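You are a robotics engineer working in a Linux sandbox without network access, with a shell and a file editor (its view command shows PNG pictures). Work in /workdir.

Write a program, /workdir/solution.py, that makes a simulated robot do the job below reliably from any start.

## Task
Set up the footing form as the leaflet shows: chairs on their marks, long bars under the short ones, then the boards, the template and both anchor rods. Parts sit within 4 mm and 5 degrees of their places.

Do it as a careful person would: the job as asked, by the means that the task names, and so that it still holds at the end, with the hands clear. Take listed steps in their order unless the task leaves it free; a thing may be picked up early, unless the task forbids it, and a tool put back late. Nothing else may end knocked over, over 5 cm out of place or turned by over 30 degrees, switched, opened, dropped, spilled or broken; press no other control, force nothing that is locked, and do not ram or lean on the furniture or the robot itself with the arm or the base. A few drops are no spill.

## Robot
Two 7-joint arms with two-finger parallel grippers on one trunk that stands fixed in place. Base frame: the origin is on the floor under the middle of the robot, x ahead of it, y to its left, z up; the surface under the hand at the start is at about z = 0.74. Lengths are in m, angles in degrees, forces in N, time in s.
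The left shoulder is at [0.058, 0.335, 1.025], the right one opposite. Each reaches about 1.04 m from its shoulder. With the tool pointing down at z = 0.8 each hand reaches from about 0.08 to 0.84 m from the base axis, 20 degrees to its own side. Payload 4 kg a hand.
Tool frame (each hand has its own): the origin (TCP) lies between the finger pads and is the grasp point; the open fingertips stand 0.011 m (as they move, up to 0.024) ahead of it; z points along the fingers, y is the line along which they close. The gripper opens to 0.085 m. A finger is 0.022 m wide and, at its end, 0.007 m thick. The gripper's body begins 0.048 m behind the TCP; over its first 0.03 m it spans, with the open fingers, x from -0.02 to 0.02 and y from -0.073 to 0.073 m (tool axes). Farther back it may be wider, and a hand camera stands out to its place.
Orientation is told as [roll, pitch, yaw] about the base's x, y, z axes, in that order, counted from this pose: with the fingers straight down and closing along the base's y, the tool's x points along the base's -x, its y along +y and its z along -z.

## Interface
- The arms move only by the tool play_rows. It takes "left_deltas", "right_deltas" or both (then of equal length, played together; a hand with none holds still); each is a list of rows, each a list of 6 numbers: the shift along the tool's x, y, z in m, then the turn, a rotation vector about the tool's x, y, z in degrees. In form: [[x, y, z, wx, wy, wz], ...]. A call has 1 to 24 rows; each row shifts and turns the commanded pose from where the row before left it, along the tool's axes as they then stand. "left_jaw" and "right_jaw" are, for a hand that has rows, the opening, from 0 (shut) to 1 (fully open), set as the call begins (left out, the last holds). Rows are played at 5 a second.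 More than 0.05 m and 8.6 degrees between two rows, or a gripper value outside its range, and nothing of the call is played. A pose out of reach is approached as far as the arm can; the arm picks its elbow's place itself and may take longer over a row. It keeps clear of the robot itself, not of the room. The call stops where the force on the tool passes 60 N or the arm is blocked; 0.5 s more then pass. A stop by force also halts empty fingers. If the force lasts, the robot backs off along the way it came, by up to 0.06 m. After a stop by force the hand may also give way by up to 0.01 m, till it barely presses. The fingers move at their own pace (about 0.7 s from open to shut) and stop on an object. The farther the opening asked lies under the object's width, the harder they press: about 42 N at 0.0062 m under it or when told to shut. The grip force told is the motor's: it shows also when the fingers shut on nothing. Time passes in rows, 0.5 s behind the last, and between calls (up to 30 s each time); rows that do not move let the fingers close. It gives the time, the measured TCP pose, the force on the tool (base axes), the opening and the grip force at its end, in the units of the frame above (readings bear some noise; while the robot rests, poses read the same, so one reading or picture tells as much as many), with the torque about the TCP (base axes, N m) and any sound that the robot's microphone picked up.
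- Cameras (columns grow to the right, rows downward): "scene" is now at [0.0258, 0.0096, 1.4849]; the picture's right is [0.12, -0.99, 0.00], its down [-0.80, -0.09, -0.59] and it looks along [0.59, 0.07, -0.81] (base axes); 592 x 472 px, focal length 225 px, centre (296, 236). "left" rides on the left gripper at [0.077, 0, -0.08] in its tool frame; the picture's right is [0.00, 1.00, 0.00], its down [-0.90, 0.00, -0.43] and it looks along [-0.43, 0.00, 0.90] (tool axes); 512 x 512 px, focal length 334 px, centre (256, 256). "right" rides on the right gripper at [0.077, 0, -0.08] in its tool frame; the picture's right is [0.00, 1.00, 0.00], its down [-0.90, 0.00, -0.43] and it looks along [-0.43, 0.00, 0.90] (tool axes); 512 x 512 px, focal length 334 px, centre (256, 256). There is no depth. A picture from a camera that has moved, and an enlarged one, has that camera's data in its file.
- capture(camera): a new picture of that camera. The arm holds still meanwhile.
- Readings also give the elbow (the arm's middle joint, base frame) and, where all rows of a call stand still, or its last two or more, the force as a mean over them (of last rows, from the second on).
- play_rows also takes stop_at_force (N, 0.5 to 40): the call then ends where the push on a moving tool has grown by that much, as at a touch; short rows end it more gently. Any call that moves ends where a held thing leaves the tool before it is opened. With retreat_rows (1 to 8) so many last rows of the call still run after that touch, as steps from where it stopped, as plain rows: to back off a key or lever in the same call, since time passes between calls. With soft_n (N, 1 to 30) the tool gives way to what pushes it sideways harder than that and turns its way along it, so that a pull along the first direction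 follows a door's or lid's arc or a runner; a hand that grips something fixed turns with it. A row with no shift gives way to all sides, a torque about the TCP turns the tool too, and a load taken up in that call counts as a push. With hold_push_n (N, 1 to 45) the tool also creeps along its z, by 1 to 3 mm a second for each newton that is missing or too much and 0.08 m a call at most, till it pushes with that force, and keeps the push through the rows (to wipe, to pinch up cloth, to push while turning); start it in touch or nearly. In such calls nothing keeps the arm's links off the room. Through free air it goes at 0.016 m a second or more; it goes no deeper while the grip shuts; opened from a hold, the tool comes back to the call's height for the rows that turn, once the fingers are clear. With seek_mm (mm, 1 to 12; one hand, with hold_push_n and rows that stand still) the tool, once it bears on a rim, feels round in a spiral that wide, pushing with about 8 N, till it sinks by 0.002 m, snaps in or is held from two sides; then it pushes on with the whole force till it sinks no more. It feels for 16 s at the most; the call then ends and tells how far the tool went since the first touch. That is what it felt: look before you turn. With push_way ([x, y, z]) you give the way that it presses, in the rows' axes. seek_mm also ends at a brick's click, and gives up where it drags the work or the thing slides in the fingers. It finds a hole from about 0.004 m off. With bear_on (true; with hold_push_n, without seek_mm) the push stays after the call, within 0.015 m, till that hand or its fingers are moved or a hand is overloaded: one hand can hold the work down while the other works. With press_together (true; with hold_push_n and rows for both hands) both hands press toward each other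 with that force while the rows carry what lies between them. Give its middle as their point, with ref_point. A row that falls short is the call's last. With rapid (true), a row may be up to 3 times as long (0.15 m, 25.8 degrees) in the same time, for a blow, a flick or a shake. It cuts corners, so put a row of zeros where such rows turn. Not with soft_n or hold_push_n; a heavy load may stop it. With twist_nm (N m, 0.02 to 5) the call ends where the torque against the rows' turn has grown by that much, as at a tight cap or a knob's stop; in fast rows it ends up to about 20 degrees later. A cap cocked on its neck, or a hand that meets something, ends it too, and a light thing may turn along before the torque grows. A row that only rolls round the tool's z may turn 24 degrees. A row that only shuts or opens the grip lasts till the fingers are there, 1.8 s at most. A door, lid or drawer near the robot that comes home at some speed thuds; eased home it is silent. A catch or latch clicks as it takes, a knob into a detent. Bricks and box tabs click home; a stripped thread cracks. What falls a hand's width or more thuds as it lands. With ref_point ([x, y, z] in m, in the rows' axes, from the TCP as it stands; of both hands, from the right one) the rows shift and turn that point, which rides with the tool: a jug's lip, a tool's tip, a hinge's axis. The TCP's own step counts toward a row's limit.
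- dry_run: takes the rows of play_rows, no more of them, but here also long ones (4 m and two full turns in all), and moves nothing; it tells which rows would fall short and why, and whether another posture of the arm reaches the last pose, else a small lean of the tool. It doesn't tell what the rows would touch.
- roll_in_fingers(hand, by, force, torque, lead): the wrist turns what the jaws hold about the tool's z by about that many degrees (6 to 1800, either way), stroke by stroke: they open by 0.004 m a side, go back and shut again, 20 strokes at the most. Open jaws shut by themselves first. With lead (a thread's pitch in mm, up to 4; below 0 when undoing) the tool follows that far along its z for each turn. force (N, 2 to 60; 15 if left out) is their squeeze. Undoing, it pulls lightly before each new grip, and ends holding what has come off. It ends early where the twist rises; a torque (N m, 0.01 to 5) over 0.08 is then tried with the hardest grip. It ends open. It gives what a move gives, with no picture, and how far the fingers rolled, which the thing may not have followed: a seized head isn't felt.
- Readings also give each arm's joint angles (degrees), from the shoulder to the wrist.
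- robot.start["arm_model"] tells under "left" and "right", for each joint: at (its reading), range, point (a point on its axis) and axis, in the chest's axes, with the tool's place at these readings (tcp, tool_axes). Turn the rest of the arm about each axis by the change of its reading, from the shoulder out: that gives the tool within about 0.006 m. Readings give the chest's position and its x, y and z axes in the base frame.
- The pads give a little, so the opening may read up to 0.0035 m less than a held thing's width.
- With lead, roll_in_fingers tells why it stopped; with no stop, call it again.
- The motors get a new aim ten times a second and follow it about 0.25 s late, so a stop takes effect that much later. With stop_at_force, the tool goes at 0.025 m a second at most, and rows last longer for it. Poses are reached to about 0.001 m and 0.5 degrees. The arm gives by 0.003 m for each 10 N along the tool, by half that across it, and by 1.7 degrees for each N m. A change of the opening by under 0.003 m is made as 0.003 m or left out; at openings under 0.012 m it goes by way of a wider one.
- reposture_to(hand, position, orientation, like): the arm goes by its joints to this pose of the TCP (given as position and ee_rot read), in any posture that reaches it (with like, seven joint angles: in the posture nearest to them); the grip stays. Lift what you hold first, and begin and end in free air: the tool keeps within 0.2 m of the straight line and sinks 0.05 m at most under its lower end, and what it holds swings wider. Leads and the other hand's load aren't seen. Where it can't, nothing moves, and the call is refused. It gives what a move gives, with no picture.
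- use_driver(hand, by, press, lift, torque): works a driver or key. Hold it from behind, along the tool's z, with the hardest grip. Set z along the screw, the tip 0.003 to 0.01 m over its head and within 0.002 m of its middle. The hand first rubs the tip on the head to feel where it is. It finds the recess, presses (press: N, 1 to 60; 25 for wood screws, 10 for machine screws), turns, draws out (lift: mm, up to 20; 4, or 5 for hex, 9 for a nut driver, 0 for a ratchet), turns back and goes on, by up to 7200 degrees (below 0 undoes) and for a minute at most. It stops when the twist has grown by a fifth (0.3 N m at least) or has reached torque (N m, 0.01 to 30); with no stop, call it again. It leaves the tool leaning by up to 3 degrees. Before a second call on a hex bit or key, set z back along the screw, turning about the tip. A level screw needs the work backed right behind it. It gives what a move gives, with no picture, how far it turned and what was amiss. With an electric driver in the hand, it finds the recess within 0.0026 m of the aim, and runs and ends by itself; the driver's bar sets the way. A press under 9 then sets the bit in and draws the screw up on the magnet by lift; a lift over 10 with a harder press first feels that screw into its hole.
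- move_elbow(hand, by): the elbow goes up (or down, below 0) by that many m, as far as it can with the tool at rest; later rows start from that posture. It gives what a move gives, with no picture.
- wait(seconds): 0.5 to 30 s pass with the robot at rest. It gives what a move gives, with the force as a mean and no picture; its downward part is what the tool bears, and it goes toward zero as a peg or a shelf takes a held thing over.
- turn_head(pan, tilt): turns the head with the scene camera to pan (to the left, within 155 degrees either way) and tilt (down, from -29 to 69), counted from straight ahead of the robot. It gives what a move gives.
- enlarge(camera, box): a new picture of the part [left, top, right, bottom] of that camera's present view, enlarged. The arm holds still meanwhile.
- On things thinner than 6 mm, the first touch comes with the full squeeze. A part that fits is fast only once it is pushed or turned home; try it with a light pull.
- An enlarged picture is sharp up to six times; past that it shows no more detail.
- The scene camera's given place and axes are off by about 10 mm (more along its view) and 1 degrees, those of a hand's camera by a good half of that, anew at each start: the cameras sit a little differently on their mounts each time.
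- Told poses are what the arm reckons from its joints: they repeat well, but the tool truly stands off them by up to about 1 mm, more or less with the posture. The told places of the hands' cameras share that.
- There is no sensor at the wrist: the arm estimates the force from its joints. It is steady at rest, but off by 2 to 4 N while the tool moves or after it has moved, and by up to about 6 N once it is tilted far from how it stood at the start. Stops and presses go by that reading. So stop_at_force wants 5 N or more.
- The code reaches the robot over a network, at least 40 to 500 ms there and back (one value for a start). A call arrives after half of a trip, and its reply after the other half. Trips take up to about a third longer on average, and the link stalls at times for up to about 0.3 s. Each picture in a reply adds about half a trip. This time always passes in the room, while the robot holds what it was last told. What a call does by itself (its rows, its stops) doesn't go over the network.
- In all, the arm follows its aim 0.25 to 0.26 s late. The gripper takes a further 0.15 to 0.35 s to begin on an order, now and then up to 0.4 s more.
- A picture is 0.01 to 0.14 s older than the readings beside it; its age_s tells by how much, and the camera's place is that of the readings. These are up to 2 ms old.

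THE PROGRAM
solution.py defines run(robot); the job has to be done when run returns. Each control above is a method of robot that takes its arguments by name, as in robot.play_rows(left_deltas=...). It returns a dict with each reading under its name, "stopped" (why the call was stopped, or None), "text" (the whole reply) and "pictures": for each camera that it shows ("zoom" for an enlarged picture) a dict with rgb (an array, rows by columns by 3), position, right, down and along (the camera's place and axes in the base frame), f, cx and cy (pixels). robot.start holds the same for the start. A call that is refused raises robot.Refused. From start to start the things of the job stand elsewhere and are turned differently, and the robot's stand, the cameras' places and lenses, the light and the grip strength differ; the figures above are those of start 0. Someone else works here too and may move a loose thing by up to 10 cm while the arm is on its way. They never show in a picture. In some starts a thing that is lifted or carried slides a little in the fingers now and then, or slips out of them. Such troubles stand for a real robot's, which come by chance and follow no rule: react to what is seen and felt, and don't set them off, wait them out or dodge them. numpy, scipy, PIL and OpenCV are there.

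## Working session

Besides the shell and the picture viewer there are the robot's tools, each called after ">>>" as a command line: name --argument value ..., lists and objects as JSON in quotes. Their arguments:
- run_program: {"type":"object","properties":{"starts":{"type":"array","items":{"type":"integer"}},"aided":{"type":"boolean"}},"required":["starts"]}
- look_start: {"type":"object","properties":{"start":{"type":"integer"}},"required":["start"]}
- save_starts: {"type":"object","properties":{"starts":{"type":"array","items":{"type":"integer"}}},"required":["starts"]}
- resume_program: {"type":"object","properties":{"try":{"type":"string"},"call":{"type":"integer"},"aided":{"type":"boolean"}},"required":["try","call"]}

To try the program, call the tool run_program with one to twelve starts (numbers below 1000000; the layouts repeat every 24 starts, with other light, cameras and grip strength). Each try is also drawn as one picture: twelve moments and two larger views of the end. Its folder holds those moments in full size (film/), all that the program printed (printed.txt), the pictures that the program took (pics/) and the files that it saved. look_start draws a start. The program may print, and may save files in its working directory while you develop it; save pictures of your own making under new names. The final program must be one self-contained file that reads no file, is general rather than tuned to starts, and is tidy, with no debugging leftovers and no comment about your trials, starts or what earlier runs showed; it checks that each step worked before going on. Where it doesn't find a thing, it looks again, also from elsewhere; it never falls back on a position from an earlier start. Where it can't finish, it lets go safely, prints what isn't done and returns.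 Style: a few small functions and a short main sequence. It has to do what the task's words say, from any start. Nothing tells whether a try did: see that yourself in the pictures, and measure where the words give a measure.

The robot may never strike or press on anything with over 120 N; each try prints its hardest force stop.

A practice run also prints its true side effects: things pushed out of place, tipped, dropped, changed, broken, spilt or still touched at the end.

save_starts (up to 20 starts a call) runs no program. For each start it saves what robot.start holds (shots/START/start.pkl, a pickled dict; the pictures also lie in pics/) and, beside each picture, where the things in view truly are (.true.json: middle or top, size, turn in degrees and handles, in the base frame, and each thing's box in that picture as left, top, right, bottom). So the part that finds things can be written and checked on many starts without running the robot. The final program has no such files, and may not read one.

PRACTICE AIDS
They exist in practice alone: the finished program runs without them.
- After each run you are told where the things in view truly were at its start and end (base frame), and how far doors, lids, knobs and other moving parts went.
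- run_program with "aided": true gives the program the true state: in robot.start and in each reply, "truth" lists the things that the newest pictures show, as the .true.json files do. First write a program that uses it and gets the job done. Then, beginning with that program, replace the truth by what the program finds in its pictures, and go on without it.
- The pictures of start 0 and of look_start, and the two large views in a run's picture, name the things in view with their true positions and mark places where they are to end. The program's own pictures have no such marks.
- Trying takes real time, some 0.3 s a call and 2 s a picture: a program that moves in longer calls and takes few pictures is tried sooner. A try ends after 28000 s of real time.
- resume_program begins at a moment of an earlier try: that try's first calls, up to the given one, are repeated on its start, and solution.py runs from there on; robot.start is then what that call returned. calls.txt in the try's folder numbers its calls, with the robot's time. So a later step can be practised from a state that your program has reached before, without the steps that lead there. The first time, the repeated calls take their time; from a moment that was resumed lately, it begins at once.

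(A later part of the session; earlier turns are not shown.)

```bash
cd /workdir && cat src/e_cell.py src/f_plan.py
```

```text
# ---------------------------------------------------------------- the cell

PARTS = {"long board": 2, "short board": 2, "template": 1, "chair": 4, "long bar": 2, "short bar": 2, "rod": 2}
HOLDERS = ("rod block", "bar rest")
SEARCH_ORDER = (["long board", "short board"], ["template"], ["chair"], ["long bar", "short bar"], ["rod"])
TILES = ((-0.76, -0.2), (-0.3, 0.3), (0.2, 0.84))
CALIBRATION_VIEWS = ((0.33, 0, 28, 0), (0.3, 95, 22, -10), (0.26, 40, 38, 25), (0.28, -45, 35, -25), (0.32, -100, 22, 10))
SKYLINE = TABLE + HIGH + PIN
SURVEY_SPOTS = ((0.55, 0.52), (0.8, 0.52), (0.82, 0.36), (0.85, 0.2), (0.58, 0.24))


class Cell:
    """The robot, its cameras, and what is known to stand on the bench."""

    def __init__(self, robot):
        self.robot, self.reply = robot, robot.start
        self.arms = [Arm(self, "right"), Arm(self, "left")]
        self.head, self.tint, self.wide = np.eye(4), 0.0, None
        self.base, self.fixtures, self.parts, self.slots, self.bench = None, [], [], [], WORKSPACE
        self.setbacks, self.failed = 0, Counter()

    def things(self, but=None):
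        return [thing for thing in [*self.fixtures, *self.parts] if thing is not but]

    def placed(self):
        return [slot.part for slot in self.slots if slot.part]

    def loose(self):
        return [part for part in self.parts if part not in self.placed()]

    def on_bench(self, points):
        """Which points lie well inside the bench's edges."""
        return ((points[..., :2] > np.add(self.bench[::2], 0.03)) & (points[..., :2] < np.add(self.bench[1::2], -0.03))).all(-1)

    def blockers(self):
        return [solid for arm in self.arms for solid in arm.solids()]

    def hand_picture(self, arm):
        return self.robot.capture(camera=arm.name)["pictures"][arm.name]

    def hand_view(self, arm):
        return View(self.hand_picture(arm), arm.pose @ arm.camera, self.blockers(), arm.tint)

    def scene_view(self, points):
        """An enlarged picture that holds the points."""
        pixels, size = self.wide.project(points), np.array(self.wide.rgb.shape[1::-1])
        middle, half = (pixels.min(0) + pixels.max(0)) / 2, np.maximum(np.ptp(pixels, axis=0) / 2, size / 12)
        box = np.clip([middle - half, middle + half], 0, size).ravel()
        picture = self.robot.enlarge(camera="scene", box=[int(side) for side in box])["pictures"]["zoom"]
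        return View(picture, self.head @ told_pose(picture), self.blockers(), self.tint)

    def tiles(self):
        return [self.scene_view(list(product((0.4, 1.0), span, (TABLE, TABLE + 0.06)))) for span in TILES]

    def room(self, arm, tool, floor=TABLE):
        """How far the hand and its load would be from everything."""
        points, margins = hand_points(arm.opening)
        if arm.load:
            carried = apply(arm.load.pose, arm.load.shape.skin)
            points, margins = np.vstack([points, carried]), np.r_[margins, np.zeros(len(carried))]
        points = apply(tool, points)
        return min(clearance(points, margins, self.things(), 0.04), (points[:, 2] - margins).min() - floor)

    def travel(self, arm, goal):
        """Takes the hand up, over everything that could stand on the bench, and down to the goal."""
        if goal is not arm.home:
            self.make_way(arm)
        start = arm.pose
        floor = SKYLINE if norm((start - goal)[:2, 3]) > 0.04 else TABLE
        for level in max(start[2, 3], goal[2, 3]) + np.arange(0, 0.3, 0.02):
            ends = [raised(pose, level - pose[2, 3]) for pose in (start, goal)]
            way = [arm.drawn_in(pose) for pose in [ends[0], *arm.between(*ends)]]
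            if all(self.room(arm, pose, floor) > 0.02 for pose in way):
                break
        else:
            raise Setback("there is no free way")
        for leg in (way[:1], way[1:], [goal]):
            distance, angle = gap(arm.pose, leg[-1])
            if (distance > 0.001 or angle > DEG / 2) and not arm.move(*leg):
                raise Setback(f"the {arm.name} arm did not get there")

    def make_way(self, arm):
        self.park(next(other for other in self.arms if other is not arm))

    def park(self, arm):
        try:
            if gap(arm.pose, arm.home)[0] > 0.02:
                self.travel(arm, arm.home)
        except Setback:
            arm.move(arm.drawn_in(raised(arm.pose, max(1.04 - arm.pose[2, 3], 0))))
        if arm.wound or gap(arm.pose, arm.home)[0] > 0.02:
            arm.reposture(arm.home)

    def go_look(self, arm, target, distance=0.32, twist=0, lean=25, aside=0):
        """Brings the camera over the target, leaning as suits the arm; tells whether it can."""
        views = [(arm.viewpoint(np.array(target), distance, twist * DEG, (lean + more) * DEG, aside * DEG), more)
                 for more in range(-15, 40, 5)]
        for tool, _ in sorted(views, key=lambda view: arm.strain(view[0]) + abs(view[1]) / 12):
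            if arm.strain(tool) < 4.5 and self.room(arm, tool, SKYLINE) > 0.02:
                self.travel(arm, tool)
                return True
        return False

    def calibrate_hand(self, arm, around):
        """Measures the camera's mount; gives the casting board's pose by that arm's readings."""
        shots = [(self.hand_picture(arm), arm.pose, self.blockers())
                 for view in CALIBRATION_VIEWS if self.go_look(arm, around, *view)]
        fingertips = sight_fingertips([shot[0] for shot in shots])
        views = [View(picture, tool @ fingertips[0].pose, blockers) for picture, tool, blockers in shots]
        arm.tint, sightings = bench_tint(views), []
        for view in views:
            view.tint = arm.tint
            sightings += [(view, board) for board in sight_casting_board(view, area_around(around, 0.24))]
        if len(sightings) < 2:
            raise Setback(f"the {arm.name} camera does not show the casting board")
        arm.camera, pose = solve_mount(sightings, fingertips)
        return pose

    def calibrate(self):
        """Sets all three cameras right by the casting board."""
        self.reply = self.robot.turn_head(pan=(0, 15, -15)[self.setbacks % 3], tilt=50)
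        for arm in self.arms:
            arm.reposture(arm.home)
        picture = self.robot.capture(camera="scene")["pictures"]["scene"]
        self.head, self.wide = np.eye(4), View(picture, told_pose(picture))
        tiles = self.tiles()
        self.tint = bench_tint(tiles)
        for view in tiles:
            view.tint = self.tint
        seen = [board for view in (tiles[1], tiles[0], tiles[2]) for board in sight_casting_board(view, WORKSPACE)]
        if not seen:
            raise Setback("the casting board is not in view")
        seen, self.fixtures = seen[0].pose, find_leaflet(tiles[1])
        poses = [self.calibrate_hand(arm, (*seen[:2, 3], TABLE + PLATE)) for arm in self.arms]
        pose = flat(*(poses[0] + poses[1])[:2, 3] / 2, TABLE + PLATE, yaw_of(poses[0]))
        for arm, own in zip(self.arms, poses):
            arm.offset = frame(pose[:3, 3] - own[:3, 3]) @ arm.offset
        self.head = pose @ flat(0, 0, 0, np.pi * (pose[:3, 0] @ seen[:3, 0] < 0)) @ inv(seen)
        self.base = Thing("casting board", pose)

    def overview(self):
        """Pictures of the whole bench from the head and from both hands, from other sides each time."""
        views, twist = [], (0, 50, -50, 25, -25)[self.setbacks % 5]
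        for arm in self.arms[::-1]:
            spots = [(x, arm.side * y) for x, y in SURVEY_SPOTS] + [self.base.at[:2] + (0.17, 0)] * (arm.side < 0)
            spots += [self.base.at[:2]] * bool(self.setbacks)
            views += [self.hand_view(arm) for spot in spots if self.go_look(arm, (*spot, TABLE), twist=twist)]
            self.park(arm)
        return self.tiles() + views

    def check_base(self, views):
        fit = settle(self.base, views, self.things(but=self.base))
        if fit.count > 200 and (not fit.confirmed or gap(fit.pose, self.base.pose)[0] > 0.006):
            raise Setback("the casting board is not where it was")

    def recheck_things(self, views):
        """Keeps the things that are still where they were."""
        placed = self.placed()
        for thing in [thing for thing in self.things() if thing.kind in PATTERNS and thing is not self.base]:
            fit = settle(thing, views, self.things(but=thing), self.base if thing in placed else None)
            if fit.confirmed and (thing in placed or credible(fit, views, self.things(but=thing))):
                thing.adopt(fit)
            elif fit.refuted or thing not in placed:
                self.forget(thing)

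    def take_stock(self, views):
        """Brings what is known up to date with an overview."""
        self.bench = find_bench(views[:3])
        self.fixtures = [self.base, *find_leaflet(views[1]), *[thing for thing in self.fixtures if thing.kind in HOLDERS]]
        self.recheck_things(views)
        for kind in HOLDERS:
            if all(fixture.kind != kind for fixture in self.fixtures):
                self.fixtures += detect([kind], views, self.things(), self.bench)
        for kinds in SEARCH_ORDER:
            wanted = [kind for kind in kinds for _ in range(self.missing(kind))]
            self.parts += detect(wanted, views, self.things(), self.bench, self.setbacks > 0)
        for slot in self.slots:
            guess = Thing(slot.kind, slot.pose)
            if self.missing(slot.kind) and not clashes(guess, self.parts):
                fit = settle(guess, views, self.things(), self.base)
                self.parts += [fit] * int(credible(fit, views, self.things()))
            slot.part = next((part for part in self.parts if slot.holds(part)), None)

    def forget(self, thing):
        self.parts = [part for part in self.parts if part is not thing]
        self.fixtures = [fixture for fixture in self.fixtures if fixture is not thing]
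        for slot in self.slots:
            slot.part = None if slot.part is thing else slot.part

    def missing(self, kind):
        return PARTS[kind] - sum(part.kind == kind for part in self.parts)


# ---------------------------------------------------------------- planning grips

Grip = namedtuple("Grip", "tool width cost")
Stance = namedtuple("Stance", "cost part tool opening")
Plan = namedtuple("Plan", "cost arm grip pick place")
PAD = np.array([(x, 0, z) for x in np.linspace(-0.011, 0.011, 12) for z in np.linspace(-0.037, 0, 20)])


def pad_at(pitch, heading, width):
    """A tool pose that leans toward its camera's side, and points all over its pad."""
    tool = tool_pose((0, 0, 0), heading, pitch * DEG * np.array([np.cos(heading), np.sin(heading)]))
    return tool, apply(tool, PAD + (0, 0, fingertip_reach(width)))


def pinch(x, top, depth, pitch, width, cost=0.0, heading=0.0):
    """A grip across the part about x, with the pads that deep under the height top."""
    tool, pad = pad_at(pitch, heading, width)
    lowest = pad[:, 2].min()
    shift = (x - pad[pad[:, 2] <= lowest + depth, 0].mean(), 0, top - depth - lowest)
    return Grip(frame(shift) @ tool, width, cost + ((pitch - 15) / 35) ** 2)


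def stub_grip(pitch):
    """A rod by the thread over its nut, with the fingers leaning toward the tip."""
    tool, pad = pad_at(pitch, np.pi, BAR)
    corner = pad[pad[:, 0].argmin()]
    shift = (NUT_TOP + 0.0025 - corner[0], 0, max(-corner[2], -0.0155 - pad[:, 2].min()))
    return Grip(frame(shift) @ tool, BAR, ((pitch - 50) / 12) ** 2)


def washer_grip(pitch, side):
    """A lying rod by the top of its washer, where there is no room or reach to close across it."""
    tool = tool_pose((0.0015, 0, 0.0118 + fingertip_reach(0.003)), side * np.pi / 2)
    return Grip(frame(turn=(side * pitch * DEG, 0, 0)) @ tool, 0.003, 8)


@lru_cache(None)
def grips(kind):
    """The ways to hold a part, as tool poses in its frame."""
    pitches = (-15, 0, 15, 25, 35, 45, 55, 65)
    if kind == "chair":
        ways = [pinch(0, 0.05, 0.03, pitch, 0.027) for pitch in (-65, -55, -45, -30, *pitches)]
    elif kind == "rod":
        ways = [stub_grip(pitch) for pitch in (42, 48, 54, 60)]
        ways += [pinch(x, 0, depth, pitch, BAR, cost + abs(x) / 0.02, heading) for x, (depth, cost), pitch, heading
                 in product((-0.02, -0.032, -0.045), ((0.008, 1), (0.0046, 2)), pitches[:-2], (0, np.pi))]
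        ways += [washer_grip(pitch, side) for pitch, side in product((0, 20, 40), (-1, 1))]
    elif kind in ROUND:
        ways = [pinch(x, 0, depth, pitch, BAR, cost + (x / 0.02) ** 2) for x, (depth, cost), pitch
                in product((0, -0.015, 0.015, -0.035, 0.035), ((0.009, 0), (0.0046, 1)), pitches)]
    elif kind == "template":
        ways = [pinch(x, THICK, 0.016, pitch, 0.038, (x / 0.03) ** 2)
                for x, pitch in product((0, -0.03, 0.03, -0.06, 0.06), pitches)]
    else:
        ways = [pinch(x, HIGH, depth, pitch, THICK, cost + (x / 0.03) ** 2) for x, (depth, cost), pitch
                in product((0, -0.025, 0.025, -0.05, 0.05), ((0.028, 0), (0.019, 1)), pitches)]
    part = Thing(kind, np.eye(4))
    return [grip for grip in ways
            if part.distance(apply(grip.tool, hand_points(round(grip.width + 0.004, 3))[0]), 0.01).min() > 0.0012]


def likenesses(kind, pose):
    """The poses in which the part looks the same."""
    turns = {"chair": 4, "rod": 1}.get(kind, 2)
    return [pose @ flat(0, 0, 0, 2 * np.pi * turn / turns) for turn in range(turns)]


def ways_to_take(kind, pose):
    """Poses, each with a cost, in which the hand may take the part to be."""
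    if kind not in ROUND:
        rolls = [(0, 0)]
    elif pose[2, 0] > 0.7:
        rolls = [(roll, 0) for roll in range(0, 360, 12)]
    else:
        rolls = [(roll, (roll / 12) ** 2) for roll in (0, -10, 10, -20, 20, -30, 30)]
    return [(same @ frame(turn=(roll * DEG, 0, 0)), cost) for same in likenesses(kind, pose) for roll, cost in rolls]


def ways_to_pick(part):
    """A round part may also be taken askew, so that the closing fingers swing it round."""
    ways, middle = ways_to_take(part.kind, part.pose), frame(part.middle)
    skews = (-60, -45, -30, -15, 15, 30, 45, 60) if part.kind in ROUND and part.pose[2, 0] < 0.7 else ()
    return ways + [(middle @ flat(0, 0, 0, skew * DEG) @ inv(middle) @ pose, cost + 8 + abs(skew) / 5)
                   for pose, cost in ways if cost < 1 for skew in skews]


def ways_to_place(kind, pose):
    """A board may also be set down leaning on one lower edge, from where it rocks upright."""
    tilts = {"short board": (2, 4, 6, 8), "long board": (1, 2, 3)}.get(kind, ())
    edges = [(frame((0, -sign * THICK / 2, 0)), sign * tilt) for tilt in tilts for sign in (-1, 1)]
    return ways_to_take(kind, pose) + [(same @ edge @ frame(turn=(tilt * DEG, 0, 0)) @ inv(edge), 6 + 2 * abs(tilt))
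                                       for same in likenesses(kind, pose) for edge, tilt in edges]


def stance(grip, part, pose, others):
    """The cost of the tightness around the hand at a part, and the best opening for it."""
    tool, best = pose @ grip.tool, (np.inf, 0)
    skewed = abs(pose[:3, 0] @ part.pose[:3, 0]) < 0.98 and part.kind in ROUND
    if skewed and (grip.width < BAR or clearance(apply(pose, part.shape.skin), 0, others, 0.004) < 0.003):
        return best
    for margin in (0.018, 0.026, 0.034) if skewed else (0.004, 0.006, 0.009):
        opening = round(min(grip.width + 2 * margin, FULL_OPEN), 3)
        points, margins = hand_points(round(grip.width, 3), opening)
        if (points @ tool[2, :3] - margins).min() + tool[2, 3] < TABLE + 0.0012:
            break
        room = clearance(apply(tool, points), margins, others, 0.007)
        if room < 0.0012:
            break
        points, margins = hand_points(opening)
        room = clearance(apply(tool, points), margins, [part], room)
        if room > 0.0012:
            best = min(best, (((0.007 - room) / 0.002) ** 2, opening))
    return best


def strains(arm, grip, ways):
    tools = np.array([pose for pose, _ in ways]) @ grip.tool
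    return np.maximum(arm.strain(tools), arm.strain(raised(tools, 0.03))) + [cost for _, cost in ways]


def best_stance(grip, ways, costs, others, part_at):
    best = Stance(np.inf, None, None, 0)
    for i in np.argsort(costs)[:24]:
        if costs[i] < best.cost:
            pose = ways[i][0]
            tightness, opening = stance(grip, part_at(pose), pose, others)
            if costs[i] + tightness < best.cost:
                best = Stance(costs[i] + tightness, pose, pose @ grip.tool, opening)
    return best


def plans(arms, part, goals, here, there, wanted=5):
    """The best few ways to move the part, among the things here, to a goal among the things there."""
    picks, options, found = ways_to_pick(part), [], []
    for arm, grip in product(arms, grips(part.kind)):
        costs = strains(arm, grip, picks), strains(arm, grip, goals)
        options.append((grip.cost + costs[0].min() + costs[1].min(), arm, grip, costs))
    for least, arm, grip, costs in sorted(options, key=lambda option: option[0]):
        if least > 45 or len(found) >= wanted and least > found[wanted - 1].cost:
            break
        pick = best_stance(grip, picks, costs[0], here, lambda pose: part)
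        place = best_stance(grip, goals, costs[1], there, part.moved) if pick.cost < np.inf else pick
        if place.cost < np.inf:
            found.append(Plan(grip.cost + pick.cost + place.cost, arm, grip, pick, place))
            found.sort(key=lambda plan: plan.cost)
    return found[:wanted]


def resting_pose(kind):
    return PATTERNS[kind].poses[0]


def spare_places(cell, part, goals, later):
    """Free poses on the bench, each with the cost of taking the part from there to its goals."""
    others = cell.things(but=part) + later
    spots = [(x, y) for x in np.arange(0.46, 0.82, 0.04) for y in np.arange(-0.62, 0.7, 0.04)]
    places = []
    for yaw in np.arange(0, 360 // len(likenesses(part.kind, part.pose)), 22.5) * DEG:
        poses = np.array([flat(x, y, TABLE, yaw) @ resting_pose(part.kind) for x, y in spots])
        points = np.array([apply(pose, part.shape.core) for pose in poses])
        room = np.min([thing.distance(points.reshape(-1, 3), 0.06).reshape(len(poses), -1).min(1) for thing in others], 0)
        costs = np.min([arm.strain(poses @ same @ grip.tool) + grip.cost + strains(arm, grip, goals).min()
                        for arm in cell.arms for grip in grips(part.kind)[:8 if part.kind != "rod" else 4]
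                        for same in likenesses(part.kind, np.eye(4))], 0)
        costs += (0.06 - room) / 0.005 + norm(poses[:, :3, 3] - part.at, axis=1) / 0.3
        costs[(room < 0.02) | ~cell.on_bench(points).all(1)] = np.inf
        for i in np.argsort(costs)[:4]:
            onward = plans(cell.arms, part.moved(poses[i]), goals, others, others, 1) if costs[i] < np.inf else []
            if onward:
                cost = onward[0].cost + (0.06 - room[i]) / 0.01
                places += [(pose, cost + more) for pose, more in ways_to_take(part.kind, poses[i])]
                break
    return places
```

```bash
cd /workdir && cat src/g_work.py
```

```text
# ---------------------------------------------------------------- moving a part

FIRM_IN_HAND = (0.0007, 0.0005, 0.0007, 0.005, 0.005, 0.005)
SLID_IN_HAND = (0.006, 0.001, 0.006, 0.015, 0.1, 0.015)
SLIDES = [frame((x, 0, z), (0, turn, 0)) for x, z, turn
          in sorted(product((0, -0.012, 0.012), (0, 0.01), (0, -0.2, 0.2)), key=np.count_nonzero)]
UNSEATED = (0.005, 0.005, 0.004, 0.04, 0.04, 0.06)
SHIFTS = [np.eye(4)] + [frame(shift * way) for shift in (0.01, -0.01, 0.022, -0.022) for way in np.eye(3)[:2]]
SQUEEZE = {"chair": 0.004}


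def nearest_likeness(part, pose):
    return max(likenesses(part.kind, pose), key=lambda same: same[:3, 0] @ part.pose[:3, 0])


def misfit(part, pose):
    """How far the part's middle is from where the pose would have it, and by what angle it is turned."""
    same = part.moved(nearest_likeness(part, pose))
    axes = (part.pose[:3, 0], same.pose[:3, 0])
    angle = np.arcsin(min(norm(np.cross(*axes)), 1)) if part.kind in ROUND else gap(part.pose, same.pose)[1]
    return norm(part.middle - same.middle), angle


def apart(a, b):
    return b.distance(apply(a.pose, a.shape.core)).min()


def choose_plan(cell, part, goals, arms):
    """The best plan that the arm says it can follow; grips that have failed come last."""
    others = cell.things(but=part)
    for plan in sorted(plans(arms, part, goals, others, others),
                       key=lambda plan: plan.cost + 4 * cell.failed[plan.arm, id(plan.grip)]):
        tools = [plan.arm.drawn_in(raised(stance.tool, lift))
                 for stance in (plan.pick, plan.place) for lift in (0.1, 0, 0.1)]
        cell.make_way(plan.arm)
        if plan.arm.can_follow(tools):
            return plan
    raise Setback(f"there is no way to move the {part.kind}")


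def hover(cell, arm, tool, least, floor=TABLE):
    """The pose over the tool's, by the least height or more, in which the hand is well clear."""
    poses = [arm.drawn_in(raised(tool, height)) for height in np.arange(least, 0.25, 0.01)]
    return next((pose for pose in poses if cell.room(arm, pose, floor) > 0.022), poses[-1])


def recheck(thing, fit, needed):
    """Takes on a good fit. A thing that is needed has to show; the others must not be clearly gone."""
    if fit.confirmed:
        thing.adopt(fit)
    elif needed or fit.refuted:
        raise Setback(f"the {thing.kind} is not where it should be")


def look_closely(cell, arm, target):
    """Measures the loose things at and around the target from where the hand is."""
    views, held = [cell.hand_view(arm)], [arm.load.moved(arm.pose @ arm.load.pose)] if arm.load else []
    for thing in cell.things():
        others = cell.things(but=thing) + held
        if thing is target:
            fit = settle(thing, views, others, cell.base) if thing in cell.placed() else best_near(thing, views, others)
            recheck(thing, fit, True)
            thing.pose = fit.pose
        elif (thing in cell.loose() or thing.kind in HOLDERS) and apart(target, thing) < 0.12:
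            recheck(thing, settle(thing, views, others), False)


def check_grip(arm):
    if not arm.holding:
        raise Setback(f"the fingers do not hold the {arm.load.kind}")


def approach(cell, part, goals):
    """Brings a hand over the part and looks at it; gives the plan that fits what it saw."""
    for arm in cell.arms:
        if arm.wound:
            cell.park(arm)
    plan = choose_plan(cell, part, goals, cell.arms)
    arm = plan.arm
    for _ in range(4):
        cell.travel(arm, hover(cell, arm, plan.pick.tool, 0.06, SKYLINE - 0.015))
        look_closely(cell, arm, part)
        before, plan = plan.pick.tool, choose_plan(cell, part, goals, [arm])
        distance, angle = gap(before, plan.pick.tool)
        if distance < 0.03 and angle < 20 * DEG:
            break
    return plan


def pick_up(cell, part, plan):
    arm, tool = plan.arm, plan.pick.tool
    arm.set_jaws(plan.pick.opening)
    over = hover(cell, arm, tool, 0.03)
    cell.travel(arm, over)
    if not arm.move(tool, step=0.005, stop_at_force=8) and gap(arm.pose, tool)[0] > 0.003:
        arm.move(over, step=0.015)
        raise Setback(f"the fingers met something on the way to the {part.kind}")
    arm.set_jaws(plan.grip.width - SQUEEZE.get(part.kind, 0.008))
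    cell.forget(part)
    arm.load, arm.plan = part.moved(inv(arm.pose) @ plan.pick.part), plan
    if not arm.holding:
        let_go(cell, arm, plan.pick.opening)
        raise Setback(f"the fingers did not close on the {part.kind}")
    lifted = hover(cell, arm, arm.pose, 0.03)
    if not (arm.move(raised(arm.pose, 0.012), step=0.004) and arm.move(lifted, step=0.02)):
        raise Setback(f"the {part.kind} did not come up")


def views_of(cell, arm, part):
    around = part.middle + 0.08 * np.vstack([np.eye(3), -np.eye(3)])
    return [cell.hand_view(arm), cell.scene_view(np.vstack([part.corners, around]))]


def remeasure(part, views, others, anchors, pivot, tight, wide, jumps):
    """The part fitted close to where it is thought to be, unless a place further off fits clearly better."""
    best = near = refine(part, views, others, tight, anchors, pivot, (0.003, 0.0015))
    for jump in jumps:
        if best.share > (0.8 if jump is jumps[0] else 0.7):
            break
        guess = part.moved(pivot @ jump @ inv(pivot) @ part.pose)
        fit = refine(guess, views, others, wide, anchors, pivot, (0.008, 0.004, 0.0015))
        if fit.share > max(best.share, near.share + 0.1):
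            best = fit
    return best


def track(cell, arm):
    """Measures where the part in the fingers is among the things around it."""
    check_grip(arm)
    part = arm.load.moved(arm.pose @ arm.load.pose)
    anchors = [thing for thing in [cell.base, *cell.placed()] if apart(part, thing) < 0.12]
    views, pivot = views_of(cell, arm, part), arm.pose @ frame((0, 0, 0.015))
    part = remeasure(part, views, cell.things(), anchors, pivot, FIRM_IN_HAND, SLID_IN_HAND, SLIDES)
    if part.share < 0.5:
        raise Setback(f"the {part.kind} does not show in the fingers")
    arm.load.pose = inv(arm.pose) @ part.pose


def tool_for(arm, pose):
    """The tool's pose that brings the load to that pose; a round one need not roll for it."""
    roll = 0
    if arm.load.kind in ROUND:
        turn = inv(pose) @ arm.pose @ arm.load.pose
        roll = np.arctan2(turn[2, 1] - turn[1, 2], turn[1, 1] + turn[2, 2])
    return pose @ frame(turn=(roll, 0, 0)) @ inv(arm.load.pose)


def free_height(cell, kind, pose):
    """How far over its goal a part is clear of everything, also when it is a little off."""
    skin = apply(pose, SHAPES[kind].skin)
    return next(height for height in np.arange(0.01, 0.3, 0.002)
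                if all(clearance(skin + (x, y, height), 0, cell.things(), 0.005) > 0.004
                       for x, y in product(both(0.004), repeat=2)))


def line_up(cell, arm, pose):
    """Brings the load to the pose by looking and correcting, till a look changes little."""
    for _ in range(4):
        before = arm.load.corners
        track(cell, arm)
        if not arm.move(arm.drawn_in(tool_for(arm, pose)), step=0.01):
            raise Setback("the hand was stopped while lining up")
        if norm(arm.load.corners - before, axis=1).max() < 0.002:
            return


def sway_down(arm, tool, top, radius):
    """Lowers the hand a little from that height over the tool's pose, circling so that chamfers lead in."""
    sways = [(radius * min(3 * np.sin(np.pi * t), 1) * np.exp(6j * np.pi * t), t) for t in np.arange(1, 25) / 24]
    return arm.move(*[frame((sway.real, sway.imag, top - 0.007 * t)) @ tool for sway, t in sways], stop_at_force=25)


def lower(cell, arm, goal, radius):
    """Lowers the load to its goal; tells whether it came to bear there and not before."""
    tool, kind = tool_for(arm, goal), arm.load.kind

    def height():
        return arm.pose[2, 3] - tool[2, 3]

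    if kind == "short board":
        inside = frame(0.002 * unit(np.r_[cell.base.at[:2] - goal[:2, 3], 0])) @ tool
        if arm.move(arm.drawn_in(raised(inside, height())), raised(inside, 0.005), step=0.004, stop_at_force=8):
            arm.move(raised(tool, 0.004))
    if kind == "long board" and arm.move(raised(tool, NOTCH_DEPTH + 0.002), step=0.005, stop_at_force=10):
        sway_down(arm, tool, NOTCH_DEPTH + 0.001, radius)
    for force in (8, 15):
        arm.move(raised(tool, -0.0015), step=0.003, stop_at_force=force)
        check_grip(arm)
        if height() < 0.004:
            return True
        if force < 15:
            sway_down(arm, tool, height() + 0.0015, radius)
    return height() < 0.007


def insert(cell, plan):
    """Carries the load to its place in the form and lets go of it once it sits."""
    arm, goal, kind = plan.arm, plan.place.part, plan.arm.load.kind
    height = free_height(cell, kind, goal)
    cell.travel(arm, hover(cell, arm, goal @ inv(arm.load.pose), height + 0.01))
    for radius in (0.0015, 0.002, 0.0025):
        line_up(cell, arm, raised(goal, height))
        if lower(cell, arm, goal, radius):
            return let_go(cell, arm, plan.place.opening)
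        arm.move(arm.drawn_in(raised(tool_for(arm, goal), height)), step=0.01)
    raise Setback(f"the {kind} does not go down")


def lay_down(cell, arm, place):
    """Carries the load to a free place on the bench and lets go of it once it bears."""
    tool = place.part @ inv(arm.load.pose)
    cell.travel(arm, hover(cell, arm, tool, 0.03))
    if place is not arm.plan.pick:
        check_grip(arm)
        look_closely(cell, arm, arm.load.moved(place.part))
    arm.move(raised(tool, -0.0005), step=0.004, stop_at_force=7)
    part = let_go(cell, arm, place.opening)
    part.pose = place.part if place is arm.plan.pick else on_the_bench(part.moved(place.part))
    return part


def let_go(cell, arm, opening):
    """Opens the fingers and lifts them clear; gives the part as it was left."""
    part, arm.load = arm.load.moved(arm.pose @ arm.load.pose), None
    arm.set_jaws(opening)
    cell.parts.append(part)
    arm.move(hover(cell, arm, arm.pose, 0.05), step=0.015)
    arm.set_jaws(FULL_OPEN)
    return part


def inspect(cell, arm, part, expected):
    """Measures a part that has just been set down, and checks the placed ones around it."""
    cell.go_look(arm, part.middle, 0.26)
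    part.pose = expected
    views = views_of(cell, arm, part)
    cell.check_base(views)
    for thing in [part, *cell.placed()]:
        fit = remeasure(thing, views, cell.things(but=thing), [cell.base], frame(thing.middle), SEATED, UNSEATED,
                        SHIFTS if thing is part else [])
        recheck(thing, fit, thing is part)
    for slot in cell.slots:
        if slot.part and not slot.holds(slot.part):
            raise Setback(f"the {slot.kind} seems to have been pushed from its place")


# ---------------------------------------------------------------- the form

class Slot:
    """A place in the form, with the slots that it rests on and the part that fills it."""

    def __init__(self, kind, pose, tolerance, supports=()):
        self.kind, self.pose, self.tolerance, self.supports = kind, pose, tolerance, supports
        self.part, self.visits, self.tries = None, 0, 0

    def holds(self, part, distance=0.004, angle=5 * DEG):
        return part.kind == self.kind and all(np.less(misfit(part, self.pose), (distance, angle)))

    def goal(self):
        """The pose, moved part of the way along with the parts that it rests on."""
        if not self.supports:
            return self.pose
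        back = inv(self.pose)
        along = np.array([apply(back, support.pose[:3, 3])[0] for support in self.supports])
        shifts = []
        for x, support in zip(along, self.supports):
            moved = support.part.pose @ inv(nearest_likeness(support.part, support.pose))
            shifts.append(apply(back @ moved @ self.pose, (x, 0, 0)) - (x, 0, 0))
        yaw = (shifts[1][1] - shifts[0][1]) / (along[1] - along[0]) if len(shifts) > 1 else 0
        shift = self.pose[:3, :3] @ (np.mean(shifts, 0) * (not self.kind.endswith("bar"), 1, 1))
        return frame((*0.6 * shift[:2], 0)) @ self.pose @ flat(0, 0, 0, 0.6 * yaw)


def form_slots(base):
    """The places of all parts in the leaflet's order; of like parts the farthest comes first."""
    def slots(kind, tolerance, poses, under=()):
        made = [Slot(kind, base @ pose, tolerance) for pose in poses]
        for slot in made:
            slot.supports = [other for other in under if crosses(slot, other)]
        return sorted(made, key=lambda slot: -slot.pose[0, 3])

    def crosses(*pair):
        a, b = (Thing(slot.kind, inv(base) @ slot.pose).corners[:, :2] for slot in pair)
        return (a.min(0) < b.max(0)).all() and (b.min(0) < a.max(0)).all()

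    across, upright = np.pi / 2, (0, -np.pi / 2, 0)
    chairs = slots("chair", 0.0022, [flat(x, y, 0) for x in both(MARK_X) for y in both(MARK_Y)])
    long_bars = slots("long bar", 0.0028, [flat(0, y, SEAT + BAR / 2) for y in both(MARK_Y)], chairs)
    short_bars = slots("short bar", 0.0028, [flat(x, 0, SEAT + 1.5 * BAR, across) for x in both(MARK_X)], chairs)
    short_boards = slots("short board", 0.002, [flat(x, 0, 0, across) for x in both(WALL_X)])
    long_boards = slots("long board", 0.0028, [flat(0, y, 0) for y in both(WALL_Y)], short_boards)
    template = slots("template", 0.003, [flat(0, 0, HIGH)], short_boards)
    rods = slots("rod", 0.0035, [frame((x, 0, HIGH + THICK), upright) for x in both(ROD_HOLE)], template)
    return chairs + long_bars + short_bars + short_boards + long_boards + template + rods


def goals_of(cell, kind):
    return [way for slot in cell.slots if slot.kind == kind for way in ways_to_place(kind, slot.pose)]


def cost_of(cell, part, goals, later=()):
    others = [*cell.things(but=part), *later]
    return min((plan.cost for plan in plans(cell.arms, part, goals, others, others, 1)), default=np.inf)


def move_part(cell, part, goals, put):
    """Takes the part and puts it down that way; a grip that fails is remembered."""
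    plan = approach(cell, part, goals)
    cell.failed[plan.arm, id(plan.grip)] += 1
    pick_up(cell, part, plan)
    part = put(plan)
    cell.failed[plan.arm, id(plan.grip)] -= 1
    return plan.arm, part


def set_aside(cell, part, later=()):
    """Lays the part, or else a neighbour that keeps the hand from it, where it is easy to take."""
    neighbours = [other for other in cell.loose() if other is not part and apart(part, other) < 0.05]
    for thing in [part, *sorted(neighbours, key=lambda other: apart(part, other))]:
        places = spare_places(cell, thing, goals_of(cell, thing.kind), list(later))
        if places and cost_of(cell, thing, places) < np.inf:
            return move_part(cell, thing, places, lambda plan: lay_down(cell, plan.arm, plan.place))
    raise Setback(f"there is no way to move the {part.kind}")


def in_the_way(cell, slot, part):
    """What has to be moved before the part goes into the slot, and the things to come that it has to keep clear of."""
    kinds = [other.kind for other in cell.slots]
    goal = Thing(slot.kind, slot.pose)
    for other in cell.slots[::-1]:
        if other.part and kinds.index(other.kind) > kinds.index(slot.kind):
            return other.part, []
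    for other in cell.loose():
        if other is not part and apart(other, goal) < 0.015:
            return other, []
    if slot.kind == "short board" and slot.visits <= 4:
        walls = [Thing(other.kind, other.pose) for other in cell.slots if other.kind != "rod" and not other.part]
        for rod in cell.loose():
            if rod.kind == "rod" and cost_of(cell, rod, goals_of(cell, "rod"), walls) > 14:
                return rod, walls
    return None


def choose_part(cell, slot, goals):
    """The part that lies at the slot already, or else the one that is easiest to bring; and the cost of that."""
    parts = [part for part in cell.loose() if part.kind == slot.kind]
    if not parts:
        raise Setback(f"no {slot.kind} is to be seen")
    near = [part for part in parts if apart(part, Thing(slot.kind, slot.pose)) < 0.01]
    return min(((part, cost_of(cell, part, goals)) for part in near or parts), key=lambda choice: choice[1])


def fill(cell, slot):
    """Puts a part in the slot and checks that it sits there, or makes way for that."""
    slot.visits += 1
    if slot.visits % 8 == 0:
        raise Setback(f"the {slot.kind} does not come to sit")
    goal = slot.goal()
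    goals = ways_to_place(slot.kind, goal)
    part, cost = choose_part(cell, slot, goals)
    hindrance = in_the_way(cell, slot, part)
    if hindrance or cost == np.inf:
        set_aside(cell, *hindrance or [part])
        return
    arm, part = move_part(cell, part, goals, lambda plan: insert(cell, plan))
    inspect(cell, arm, part, goal)
    if slot.holds(part, min(slot.tolerance + 0.0005 * slot.tries, 0.0037), 4 * DEG):
        slot.part = part
    slot.tries += 1


# ---------------------------------------------------------------- the job

MOST_SETBACKS = 12


def empty_hand(cell, arm):
    """Puts what the hand still holds back where it came from, or else straight down, and parks the hand."""
    if arm.load and arm.read("opening") > arm.plan.grip.width - 0.005:
        try:
            lay_down(cell, arm, arm.plan.pick)
        except Setback:
            lowest = apply(arm.pose, arm.load.corners)[:, 2].min()
            arm.move(arm.drawn_in(raised(arm.pose, TABLE - lowest)), step=0.005, stop_at_force=7)
            let_go(cell, arm, arm.opening + 0.012)
    arm.load = None
    cell.park(arm)
    arm.set_jaws(FULL_OPEN)


def look_round(cell):
    """Finds out how things stand."""
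    if not cell.base:
        cell.calibrate()
        cell.slots = form_slots(cell.base.pose)
    views = cell.overview()
    try:
        cell.check_base(views)
    except Setback:
        cell.base = None
        raise
    cell.take_stock(views)
    if cell.setbacks < 2 and any(map(cell.missing, PARTS)):
        raise Setback("not all parts are to be seen")


def build(cell):
    while not all(slot.part for slot in cell.slots):
        fill(cell, next(slot for slot in cell.slots if not slot.part))


def clear_hands(cell):
    for arm in sorted(cell.arms, key=lambda arm: arm.load is None):
        try:
            empty_hand(cell, arm)
        except (Setback, cell.robot.Refused) as setback:
            print(f"The {arm.name} hand is not parked:", setback)


def report(cell):
    done = Counter(part.kind for part in cell.placed())
    undone = [f"{count - done[kind]} x {kind}" for kind, count in PARTS.items() if done[kind] < count]
    print("Not in place: " + ", ".join(undone) if undone else "The form is set up.")


def run(robot):
    cell = Cell(robot)
    while len(cell.placed()) < sum(PARTS.values()) and cell.setbacks < MOST_SETBACKS:
        try:
            look_round(cell)
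            build(cell)
        except (Setback, robot.Refused) as setback:
            print("Looking again:", setback)
            cell.setbacks += 1
        clear_hands(cell)
    report(cell)
```

```bash
cd /workdir && cat dev/common.py dev/tail.py dev/load.py dev/ed.py dev/par.sh; cat dev/t7.py dev/t21.py; nproc; free -g
```

```text
NAMES={'bar chair':'chair','long rebar':'long bar','short rebar':'short bar','short form board':'short board','long form board':'long board','anchor template':'template','anchor rod':'rod','footing leaflet':'leaflet'}
def err(t,T):
    c=t.middle; m=[x for x in T if NAMES.get(x['name'],x['name'])==t.kind]
    if not m: return f'{t.kind} {np.round(c,3)} y{yaw_of(t.pose)/DEG:.0f} s{t.share:.2f}'
    x=min(m,key=lambda x:norm(c-x['centre'])); per=90 if t.kind=='chair' else 180
    dy=(yaw_of(t.pose)/DEG-x['yaw']-(90 if t.kind=='rod' else 0)+per/2)%per-per/2
    return f"{t.kind} {np.round((c-x['centre'])*1000,1)} dy{dy:.1f} s{t.share:.2f}/{t.count}"
def overlay(v,things,s=2,others=()):
    im=cv2.resize(v.rgb[...,::-1].astype(np.uint8),None,fx=s,fy=s,interpolation=cv2.INTER_CUBIC)
    for t in things:
        sm=t.shape.samples(apply(inv(t.pose),v.eye))
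        if not len(sm): continue
        P=apply(t.pose,sm[:,:3]); P=P[v.sees(P,[*things,*others])]
        for p in v.project(P): cv2.circle(im,tuple((((p+.5)*s-.5)*16).astype(int)),6*min(s,5),(0,255,0),-1,cv2.LINE_AA,4)
    return im
def pack(v): return dict(rgb=v.rgb.astype(np.uint8),f=v.focal,cx=v.centre[0]+.5,cy=v.centre[1]+.5,pose=v.pose,tint=v.tint,blockers=[(b.kind,b.pose,b.shape.boxes,b.shape.cylinders) for b in v.blockers])
def show_plan(p):
    def st(s):
        h,l=heading_and_lean(s.tool); return f"c{s.cost:.1f} lean{norm(l)/DEG:.0f} tw{p.arm.twist(s.tool)/DEG:.0f} L{norm(p.arm.span(s.tool)):.3f} o{s.opening*1000:.0f}"
    return f"{p.arm.name[0]} {p.cost:.1f} g{np.round(p.grip.tool[[0,2],3]*1000)} [{st(p.pick)}] [{st(p.place)}]"

# ---- dev instrumentation
import pickle, time, traceback
LOG=open('log.txt','w'); TRUTH={}; CELL=[]; NPIC=[0]; PICS=True; NCALL=[0]
def log(*a):
    print(f"[{CELL[0].reply.get('time',0):.0f}s c{NCALL[0]}]" if CELL else '',*a,file=LOG,flush=True)
def save(tag,views,things,others=()):
    if not PICS: return
    ims=[cv2.resize(im,(int(im.shape[1]*640/im.shape[0]),640),interpolation=cv2.INTER_AREA) for im in (overlay(v,things,2,others) for v in views)]
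    NPIC[0]+=1; cv2.imwrite(f'o{NPIC[0]:03d}_{tag}.jpg',np.hstack(ims))
def hook(owner,name,after=None,before=None):
    f=owner[name] if isinstance(owner,dict) else getattr(owner,name)
    def g(*a,**k):
        if before: before(*a,**k)
        try: r=f(*a,**k)
        except Setback as e:
            if not getattr(e,'told',0):
                log('SETBACK in',name,e,[terr(x) for x in FITS[:1]+FITS[-1:]],f'#{NPIC[0]+1}'); e.told=1
                if LAST and FITS: save('setback',LAST,FITS[:1])
            raise
        if after: after(r,*a,**k)
        return r
    if isinstance(owner,dict): owner[name]=g
    else: setattr(owner,name,g)
G=globals(); LAST=[]; FITS=[]
def terr(t): return err(t,TRUTH['now']) if TRUTH.get('now') else f'{t.kind} {np.round(t.middle,4)} s{t.share:.2f}/{t.count}'
hook(G,'refine',lambda r,thing,views,*a,**k:(LAST.__setitem__(slice(None),views),FITS.append(r)))
REM=[]; pk=lambda L:[(t.kind,t.pose) for t in L]
def packed(views):
    d=[pack(v) for v in views]
    for x in d: x['rgb']=cv2.imencode('.png',x['rgb'])[1]
    return d
def after_rem(r,part,views,others,anchors,pivot,*a):
    REM.append(r)
    if len(REM)==1 and PICS: pickle.dump((packed(views),pk([part]),pk(others),pk(anchors),pivot,TRUTH.get('now')),open(f'm{NPIC[0]+1:03d}.pkl','wb'))
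hook(G,'remeasure',after_rem)
def clear(*a): FITS.clear(); REM.clear()
hook(G,'choose_plan',lambda r,c,part,goals,arms:len(arms)==1 and log(' plan',part.kind,part.at.round(3),show_plan(r)))
RE=[]; hook(G,'recheck',None,lambda t,f,n:RE.insert(0 if n else len(RE),f))
hook(G,'look_closely',lambda r,c,arm,part:RE and (save('look',LAST,c.loose(),c.things()),log('  look',terr(RE[0]),' '.join(f'{f.share*100:.0f}/{f.count}' for f in RE[1:]),f'#{NPIC[0]}')),lambda *a:(clear(),RE.clear()))
def after_track(r,c,arm):
    r=REM[0]; d=arm.load.pose@inv(HELD[0]); save('track',LAST,[r,c.base,*c.placed()],c.things())
    log('  track',terr(r),'fits',len(FITS),'inhand',np.round((d@frame((0,0,.015)))[:3,3]*1000-(0,0,15),1),np.round(turn_of(d)/DEG,1),'open',arm.read('opening'),f'#{NPIC[0]}')
hook(G,'track',after_track,clear)
hook(G,'inspect',lambda r,c,arm,part,exp:(save('inspect',LAST,[part,c.base,*c.placed()],c.things()),log('  inspect',terr(REM[0]),'off',np.round((inv(exp)@part.pose)[:3,3]*1000,1),np.round(turn_of(inv(exp)@part.pose)/DEG,1),'others',' '.join(f'{f.share*100:.0f}' for f in REM[1:]),f'#{NPIC[0]}')),clear)
def dump(c):
    idx=lambda t:next((i for i,p in enumerate(c.parts) if p is t),None)
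    pickle.dump(dict(start=START,head=c.head,tint=c.tint,wide=packed([c.wide])[0],fix=pk(c.fixtures),parts=pk(c.parts),slots=[idx(s.part) for s in c.slots],bench=c.bench,setbacks=c.setbacks,
        arms=[(a.offset,a.camera,a.tint,a.aim) for a in c.arms],reply={k:v for k,v in c.reply.items() if k!='pictures'}),open(f's{NCALL[0]}.pkl','wb'))
hook(Cell,'check_base',lambda r,c,v:FITS and FITS[-1].share<.8 and log('   base',terr(FITS[-1])))
hook(G,'fill',lambda r,c,slot:slot.part or log('not filled',slot.kind),lambda c,slot:(dump(c),log('FILL',slot.kind,slot.pose[:3,3].round(3))))
hook(G,'set_aside',None,lambda c,part,*a:log('ASIDE',part.kind))
hook(G,'let_go',None,lambda c,arm,o:log('  let go at',np.round((arm.pose@arm.load.pose)[:3,3],4),'F',arm.read('force')))
hook(G,'lower',lambda r,c,arm,goal,f:r or log('  NOT DOWN',np.round((arm.pose-tool_for(arm,goal))[:3,3]*1000,1),arm.read('force')))
HELD=[0]
for n in ('insert','lay_down','approach','build','look_round','empty_hand'): hook(G,n)
hook(G,'pick_up',lambda r,c,part,plan:HELD.__setitem__(0,plan.arm.load.pose))
def after_play(r,arm,rows,aim,**k):
    rep=arm.cell.reply
    if not r: log('   play failed',arm.name,str(rep['stopped'])[:150],np.round(gap(aim,arm.told()),4),arm.read('joint angles'),arm.read('force'))
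    snd=[l[:150] for l in rep['text'].split('\n') if 'sound' in l or 'thud' in l or 'heard' in l]
    if snd: log('   SOUND',snd)
hook(Arm,'play',after_play)
hook(Arm,'can_follow',lambda r,arm,goals:r or log('   dry run refuses',arm.name))
hook(Cell,'__init__',lambda r,c,robot:CELL.append(c))
def before_stock(c,views):
    T=list(TRUTH.get('all',{}).values())
    pickle.dump((packed(views),T,START,c.base.pose,pk(c.fixtures),pk(c.parts),c.setbacks),open(f'data{c.setbacks}.pkl','wb'))
hook(Cell,'take_stock',lambda r,c,views:log('stock',len(c.parts),len(c.fixtures),[k for k in PARTS if c.missing(k)],' '.join(f'{t.share*100:.0f}' for t in c.parts)),before_stock)
hook(Cell,'overview',None,lambda c:TRUTH.pop('all',0))
_run=run
def resume(robot,path):
    global START
    d=pickle.load(open(path,'rb')); START=d['start']; real=robot
    class R:
        start=START
        def __getattr__(s,n): return getattr(real,n)
    mk=lambda L:[Thing(k,p) for k,p in L]
    init=Cell.__init__
    def new(c,robot):
        init(c,robot); c.reply=d['reply']; c.head,c.tint,c.bench,c.setbacks=d['head'],d['tint'],d['bench'],d['setbacks']
        w=d['wide']; w['rgb']=cv2.imdecode(w['rgb'],1); c.wide=View(w,w['pose']); c.fixtures,c.parts=mk(d['fix']),mk(d['parts']); c.base=c.fixtures[0]
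        c.slots=form_slots(c.base.pose)
        for s,i in zip(c.slots,d['slots']): s.part=None if i is None else c.parts[i]
        for a,x in zip(c.arms,d['arms']): a.offset,a.camera,a.tint,a.aim=x
    Cell.__init__=new
    saved=G['look_round']
    def once(c): G['look_round']=saved
    G['look_round']=once
    NCALL[0]=int(path.split('/s')[-1][:-4])
    return R()
def run(robot):
    global START
    START={k:v for k,v in robot.start.items() if k!='pictures'}
    def seen(r,**k):
        NCALL[0]+=1
        if 'pictures' in r and r['pictures'] and r.get('truth'):
            TRUTH['now']=TRUTH.get('last',[])+r['truth']; TRUTH['last']=r['truth']
            for t in r['truth']: TRUTH.setdefault('all',{})[(t['name'],round(t['centre'][0],2),round(t['centre'][1],2))]=t
    for n in ('capture','enlarge','play_rows','dry_run','reposture_to','turn_head'): hook(robot,n,seen)
    if RESUME: robot=resume(robot,RESUME)
    t0=time.time()
    try: _run(robot)
    except Exception as e:
        log(traceback.format_exc()); print('EXC',repr(e))
    c=CELL[0]; m=f'filled {sum(bool(s.part) for s in c.slots)} setbacks {c.setbacks} real {time.time()-t0:.0f}s cpu {time.process_time():.0f}s'; print(m); log(m)
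RESUME=None
import pickle,sys,glob,time
sys.path.insert(0,'/workdir/dev')
from mont import mont
for f in sorted(glob.glob('/workdir/src/*.py')): exec(compile(open(f).read(),f,'exec'))
exec(open('/workdir/dev/common.py').read())
def unpack(d):
    bl=[]
    if d['rgb'].ndim<3: d['rgb']=cv2.imdecode(d['rgb'],1)
    for k,p,b,cy in d['blockers']:
        sh=Shape(); sh.boxes=b; sh.cylinders=[x[:3] for x in cy]; bl.append(Thing(k,p,sh))
    return View(d,d['pose'],bl,d['tint'])
def load(path):
    import os
    if os.path.isdir(path): path+='/data.pkl' if os.path.exists(path+'/data.pkl') else '/data0.pkl'
    V,T,S,B,*more=pickle.load(open(path,'rb'))
    c=Cell(type('R',(),{'start':S})()); c.base=Thing('casting board',B); c.slots=form_slots(B)
    if more:
        c.fixtures,c.parts=[[Thing(k,p) for k,p in L] for L in more[:2]]; c.setbacks=more[2]
        for slot in c.slots: slot.part=next((p for p in c.parts if slot.holds(p)),None)
    return c,[unpack(d) for d in V],T
def loadm(path):
    d,part,others,anchors,pivot,T=pickle.load(open(path,'rb'))
    mk=lambda L:[Thing(k,p) for k,p in L]
    return [unpack(x) for x in d],mk(part)[0],mk(others),mk(anchors),pivot,T
def stock(n):
    S,F,P,B=pickle.load(open(f'/workdir/stock/{n}.pkl','rb')); c=Cell(type('R',(),{'start':S})())
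    c.fixtures,c.parts=[[Thing(k,p) for k,p in L] for L in (F,P)]; c.base=c.fixtures[0]; c.slots=form_slots(c.base.pose); c.bench=B
    return c
def edit(p,*pairs):
    p='/workdir/'+p; s=open(p).read()
    for a,b in pairs:
        if isinstance(a,tuple): a=s[s.index(a[0]):s.index(a[1],s.index(a[0])) if a[1] else None]
        assert s.count(a)==1,(p,a,s.count(a))
        s=s.replace(a,b)
    open(p,'w').write(s)
#!/bin/bash
# par.sh script args... : splits args over two processes
s=$1; shift; a=(); b=(); i=0
for x in "$@"; do if (( i++ % 2 )); then b+=($x); else a+=($x); fi; done
export OMP_NUM_THREADS=1
python3 $s "${a[@]}" > /tmp/pa.txt 2>&1 & python3 $s "${b[@]}" > /tmp/pb.txt 2>&1; wait; cat /tmp/pa.txt /tmp/pb.txt
exec(open('dev/load.py').read())
def move_part(c,part,goals,put):
    o=c.things(but=part); P=plans(c.arms,part,goals,o,o); stage=len(goals)>40
    if stage or P[0].cost>9: print('   STAGE' if stage else '  ',part.kind,part.at.round(2),show_plan(P[0]))
    part.pose=on_the_bench(part.moved(P[0].place.part)) if stage else P[0].place.part
    return None,part
def inspect(c,arm,part,goal): part.pose=goal
for n in sys.argv[1:]:
    c=stock(int(n)); print('layout',n); t1=time.time()
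    try: build(c)
    except Setback as e: print('  SETBACK',e)
    print(f'  plan {time.time()-t1:.0f}s')
exec(open('dev/load.py').read())
for p in sys.argv[1:]:
    c,vs,T=load(p); t0=time.time(); old=list(c.parts); c.take_stock(vs)
    print(p,f'{time.time()-t0:.0f}s missing',[k for k in PARTS if c.missing(k)])
    for t in c.parts:
        if not any(t is o for o in old): print('   new',err(t,T),'up',t.pose[2,:3].round(2))
2
               total        used        free      shared  buff/cache   available
Mem:               3           0           3           0           0           3
Swap:              0           0           0
```

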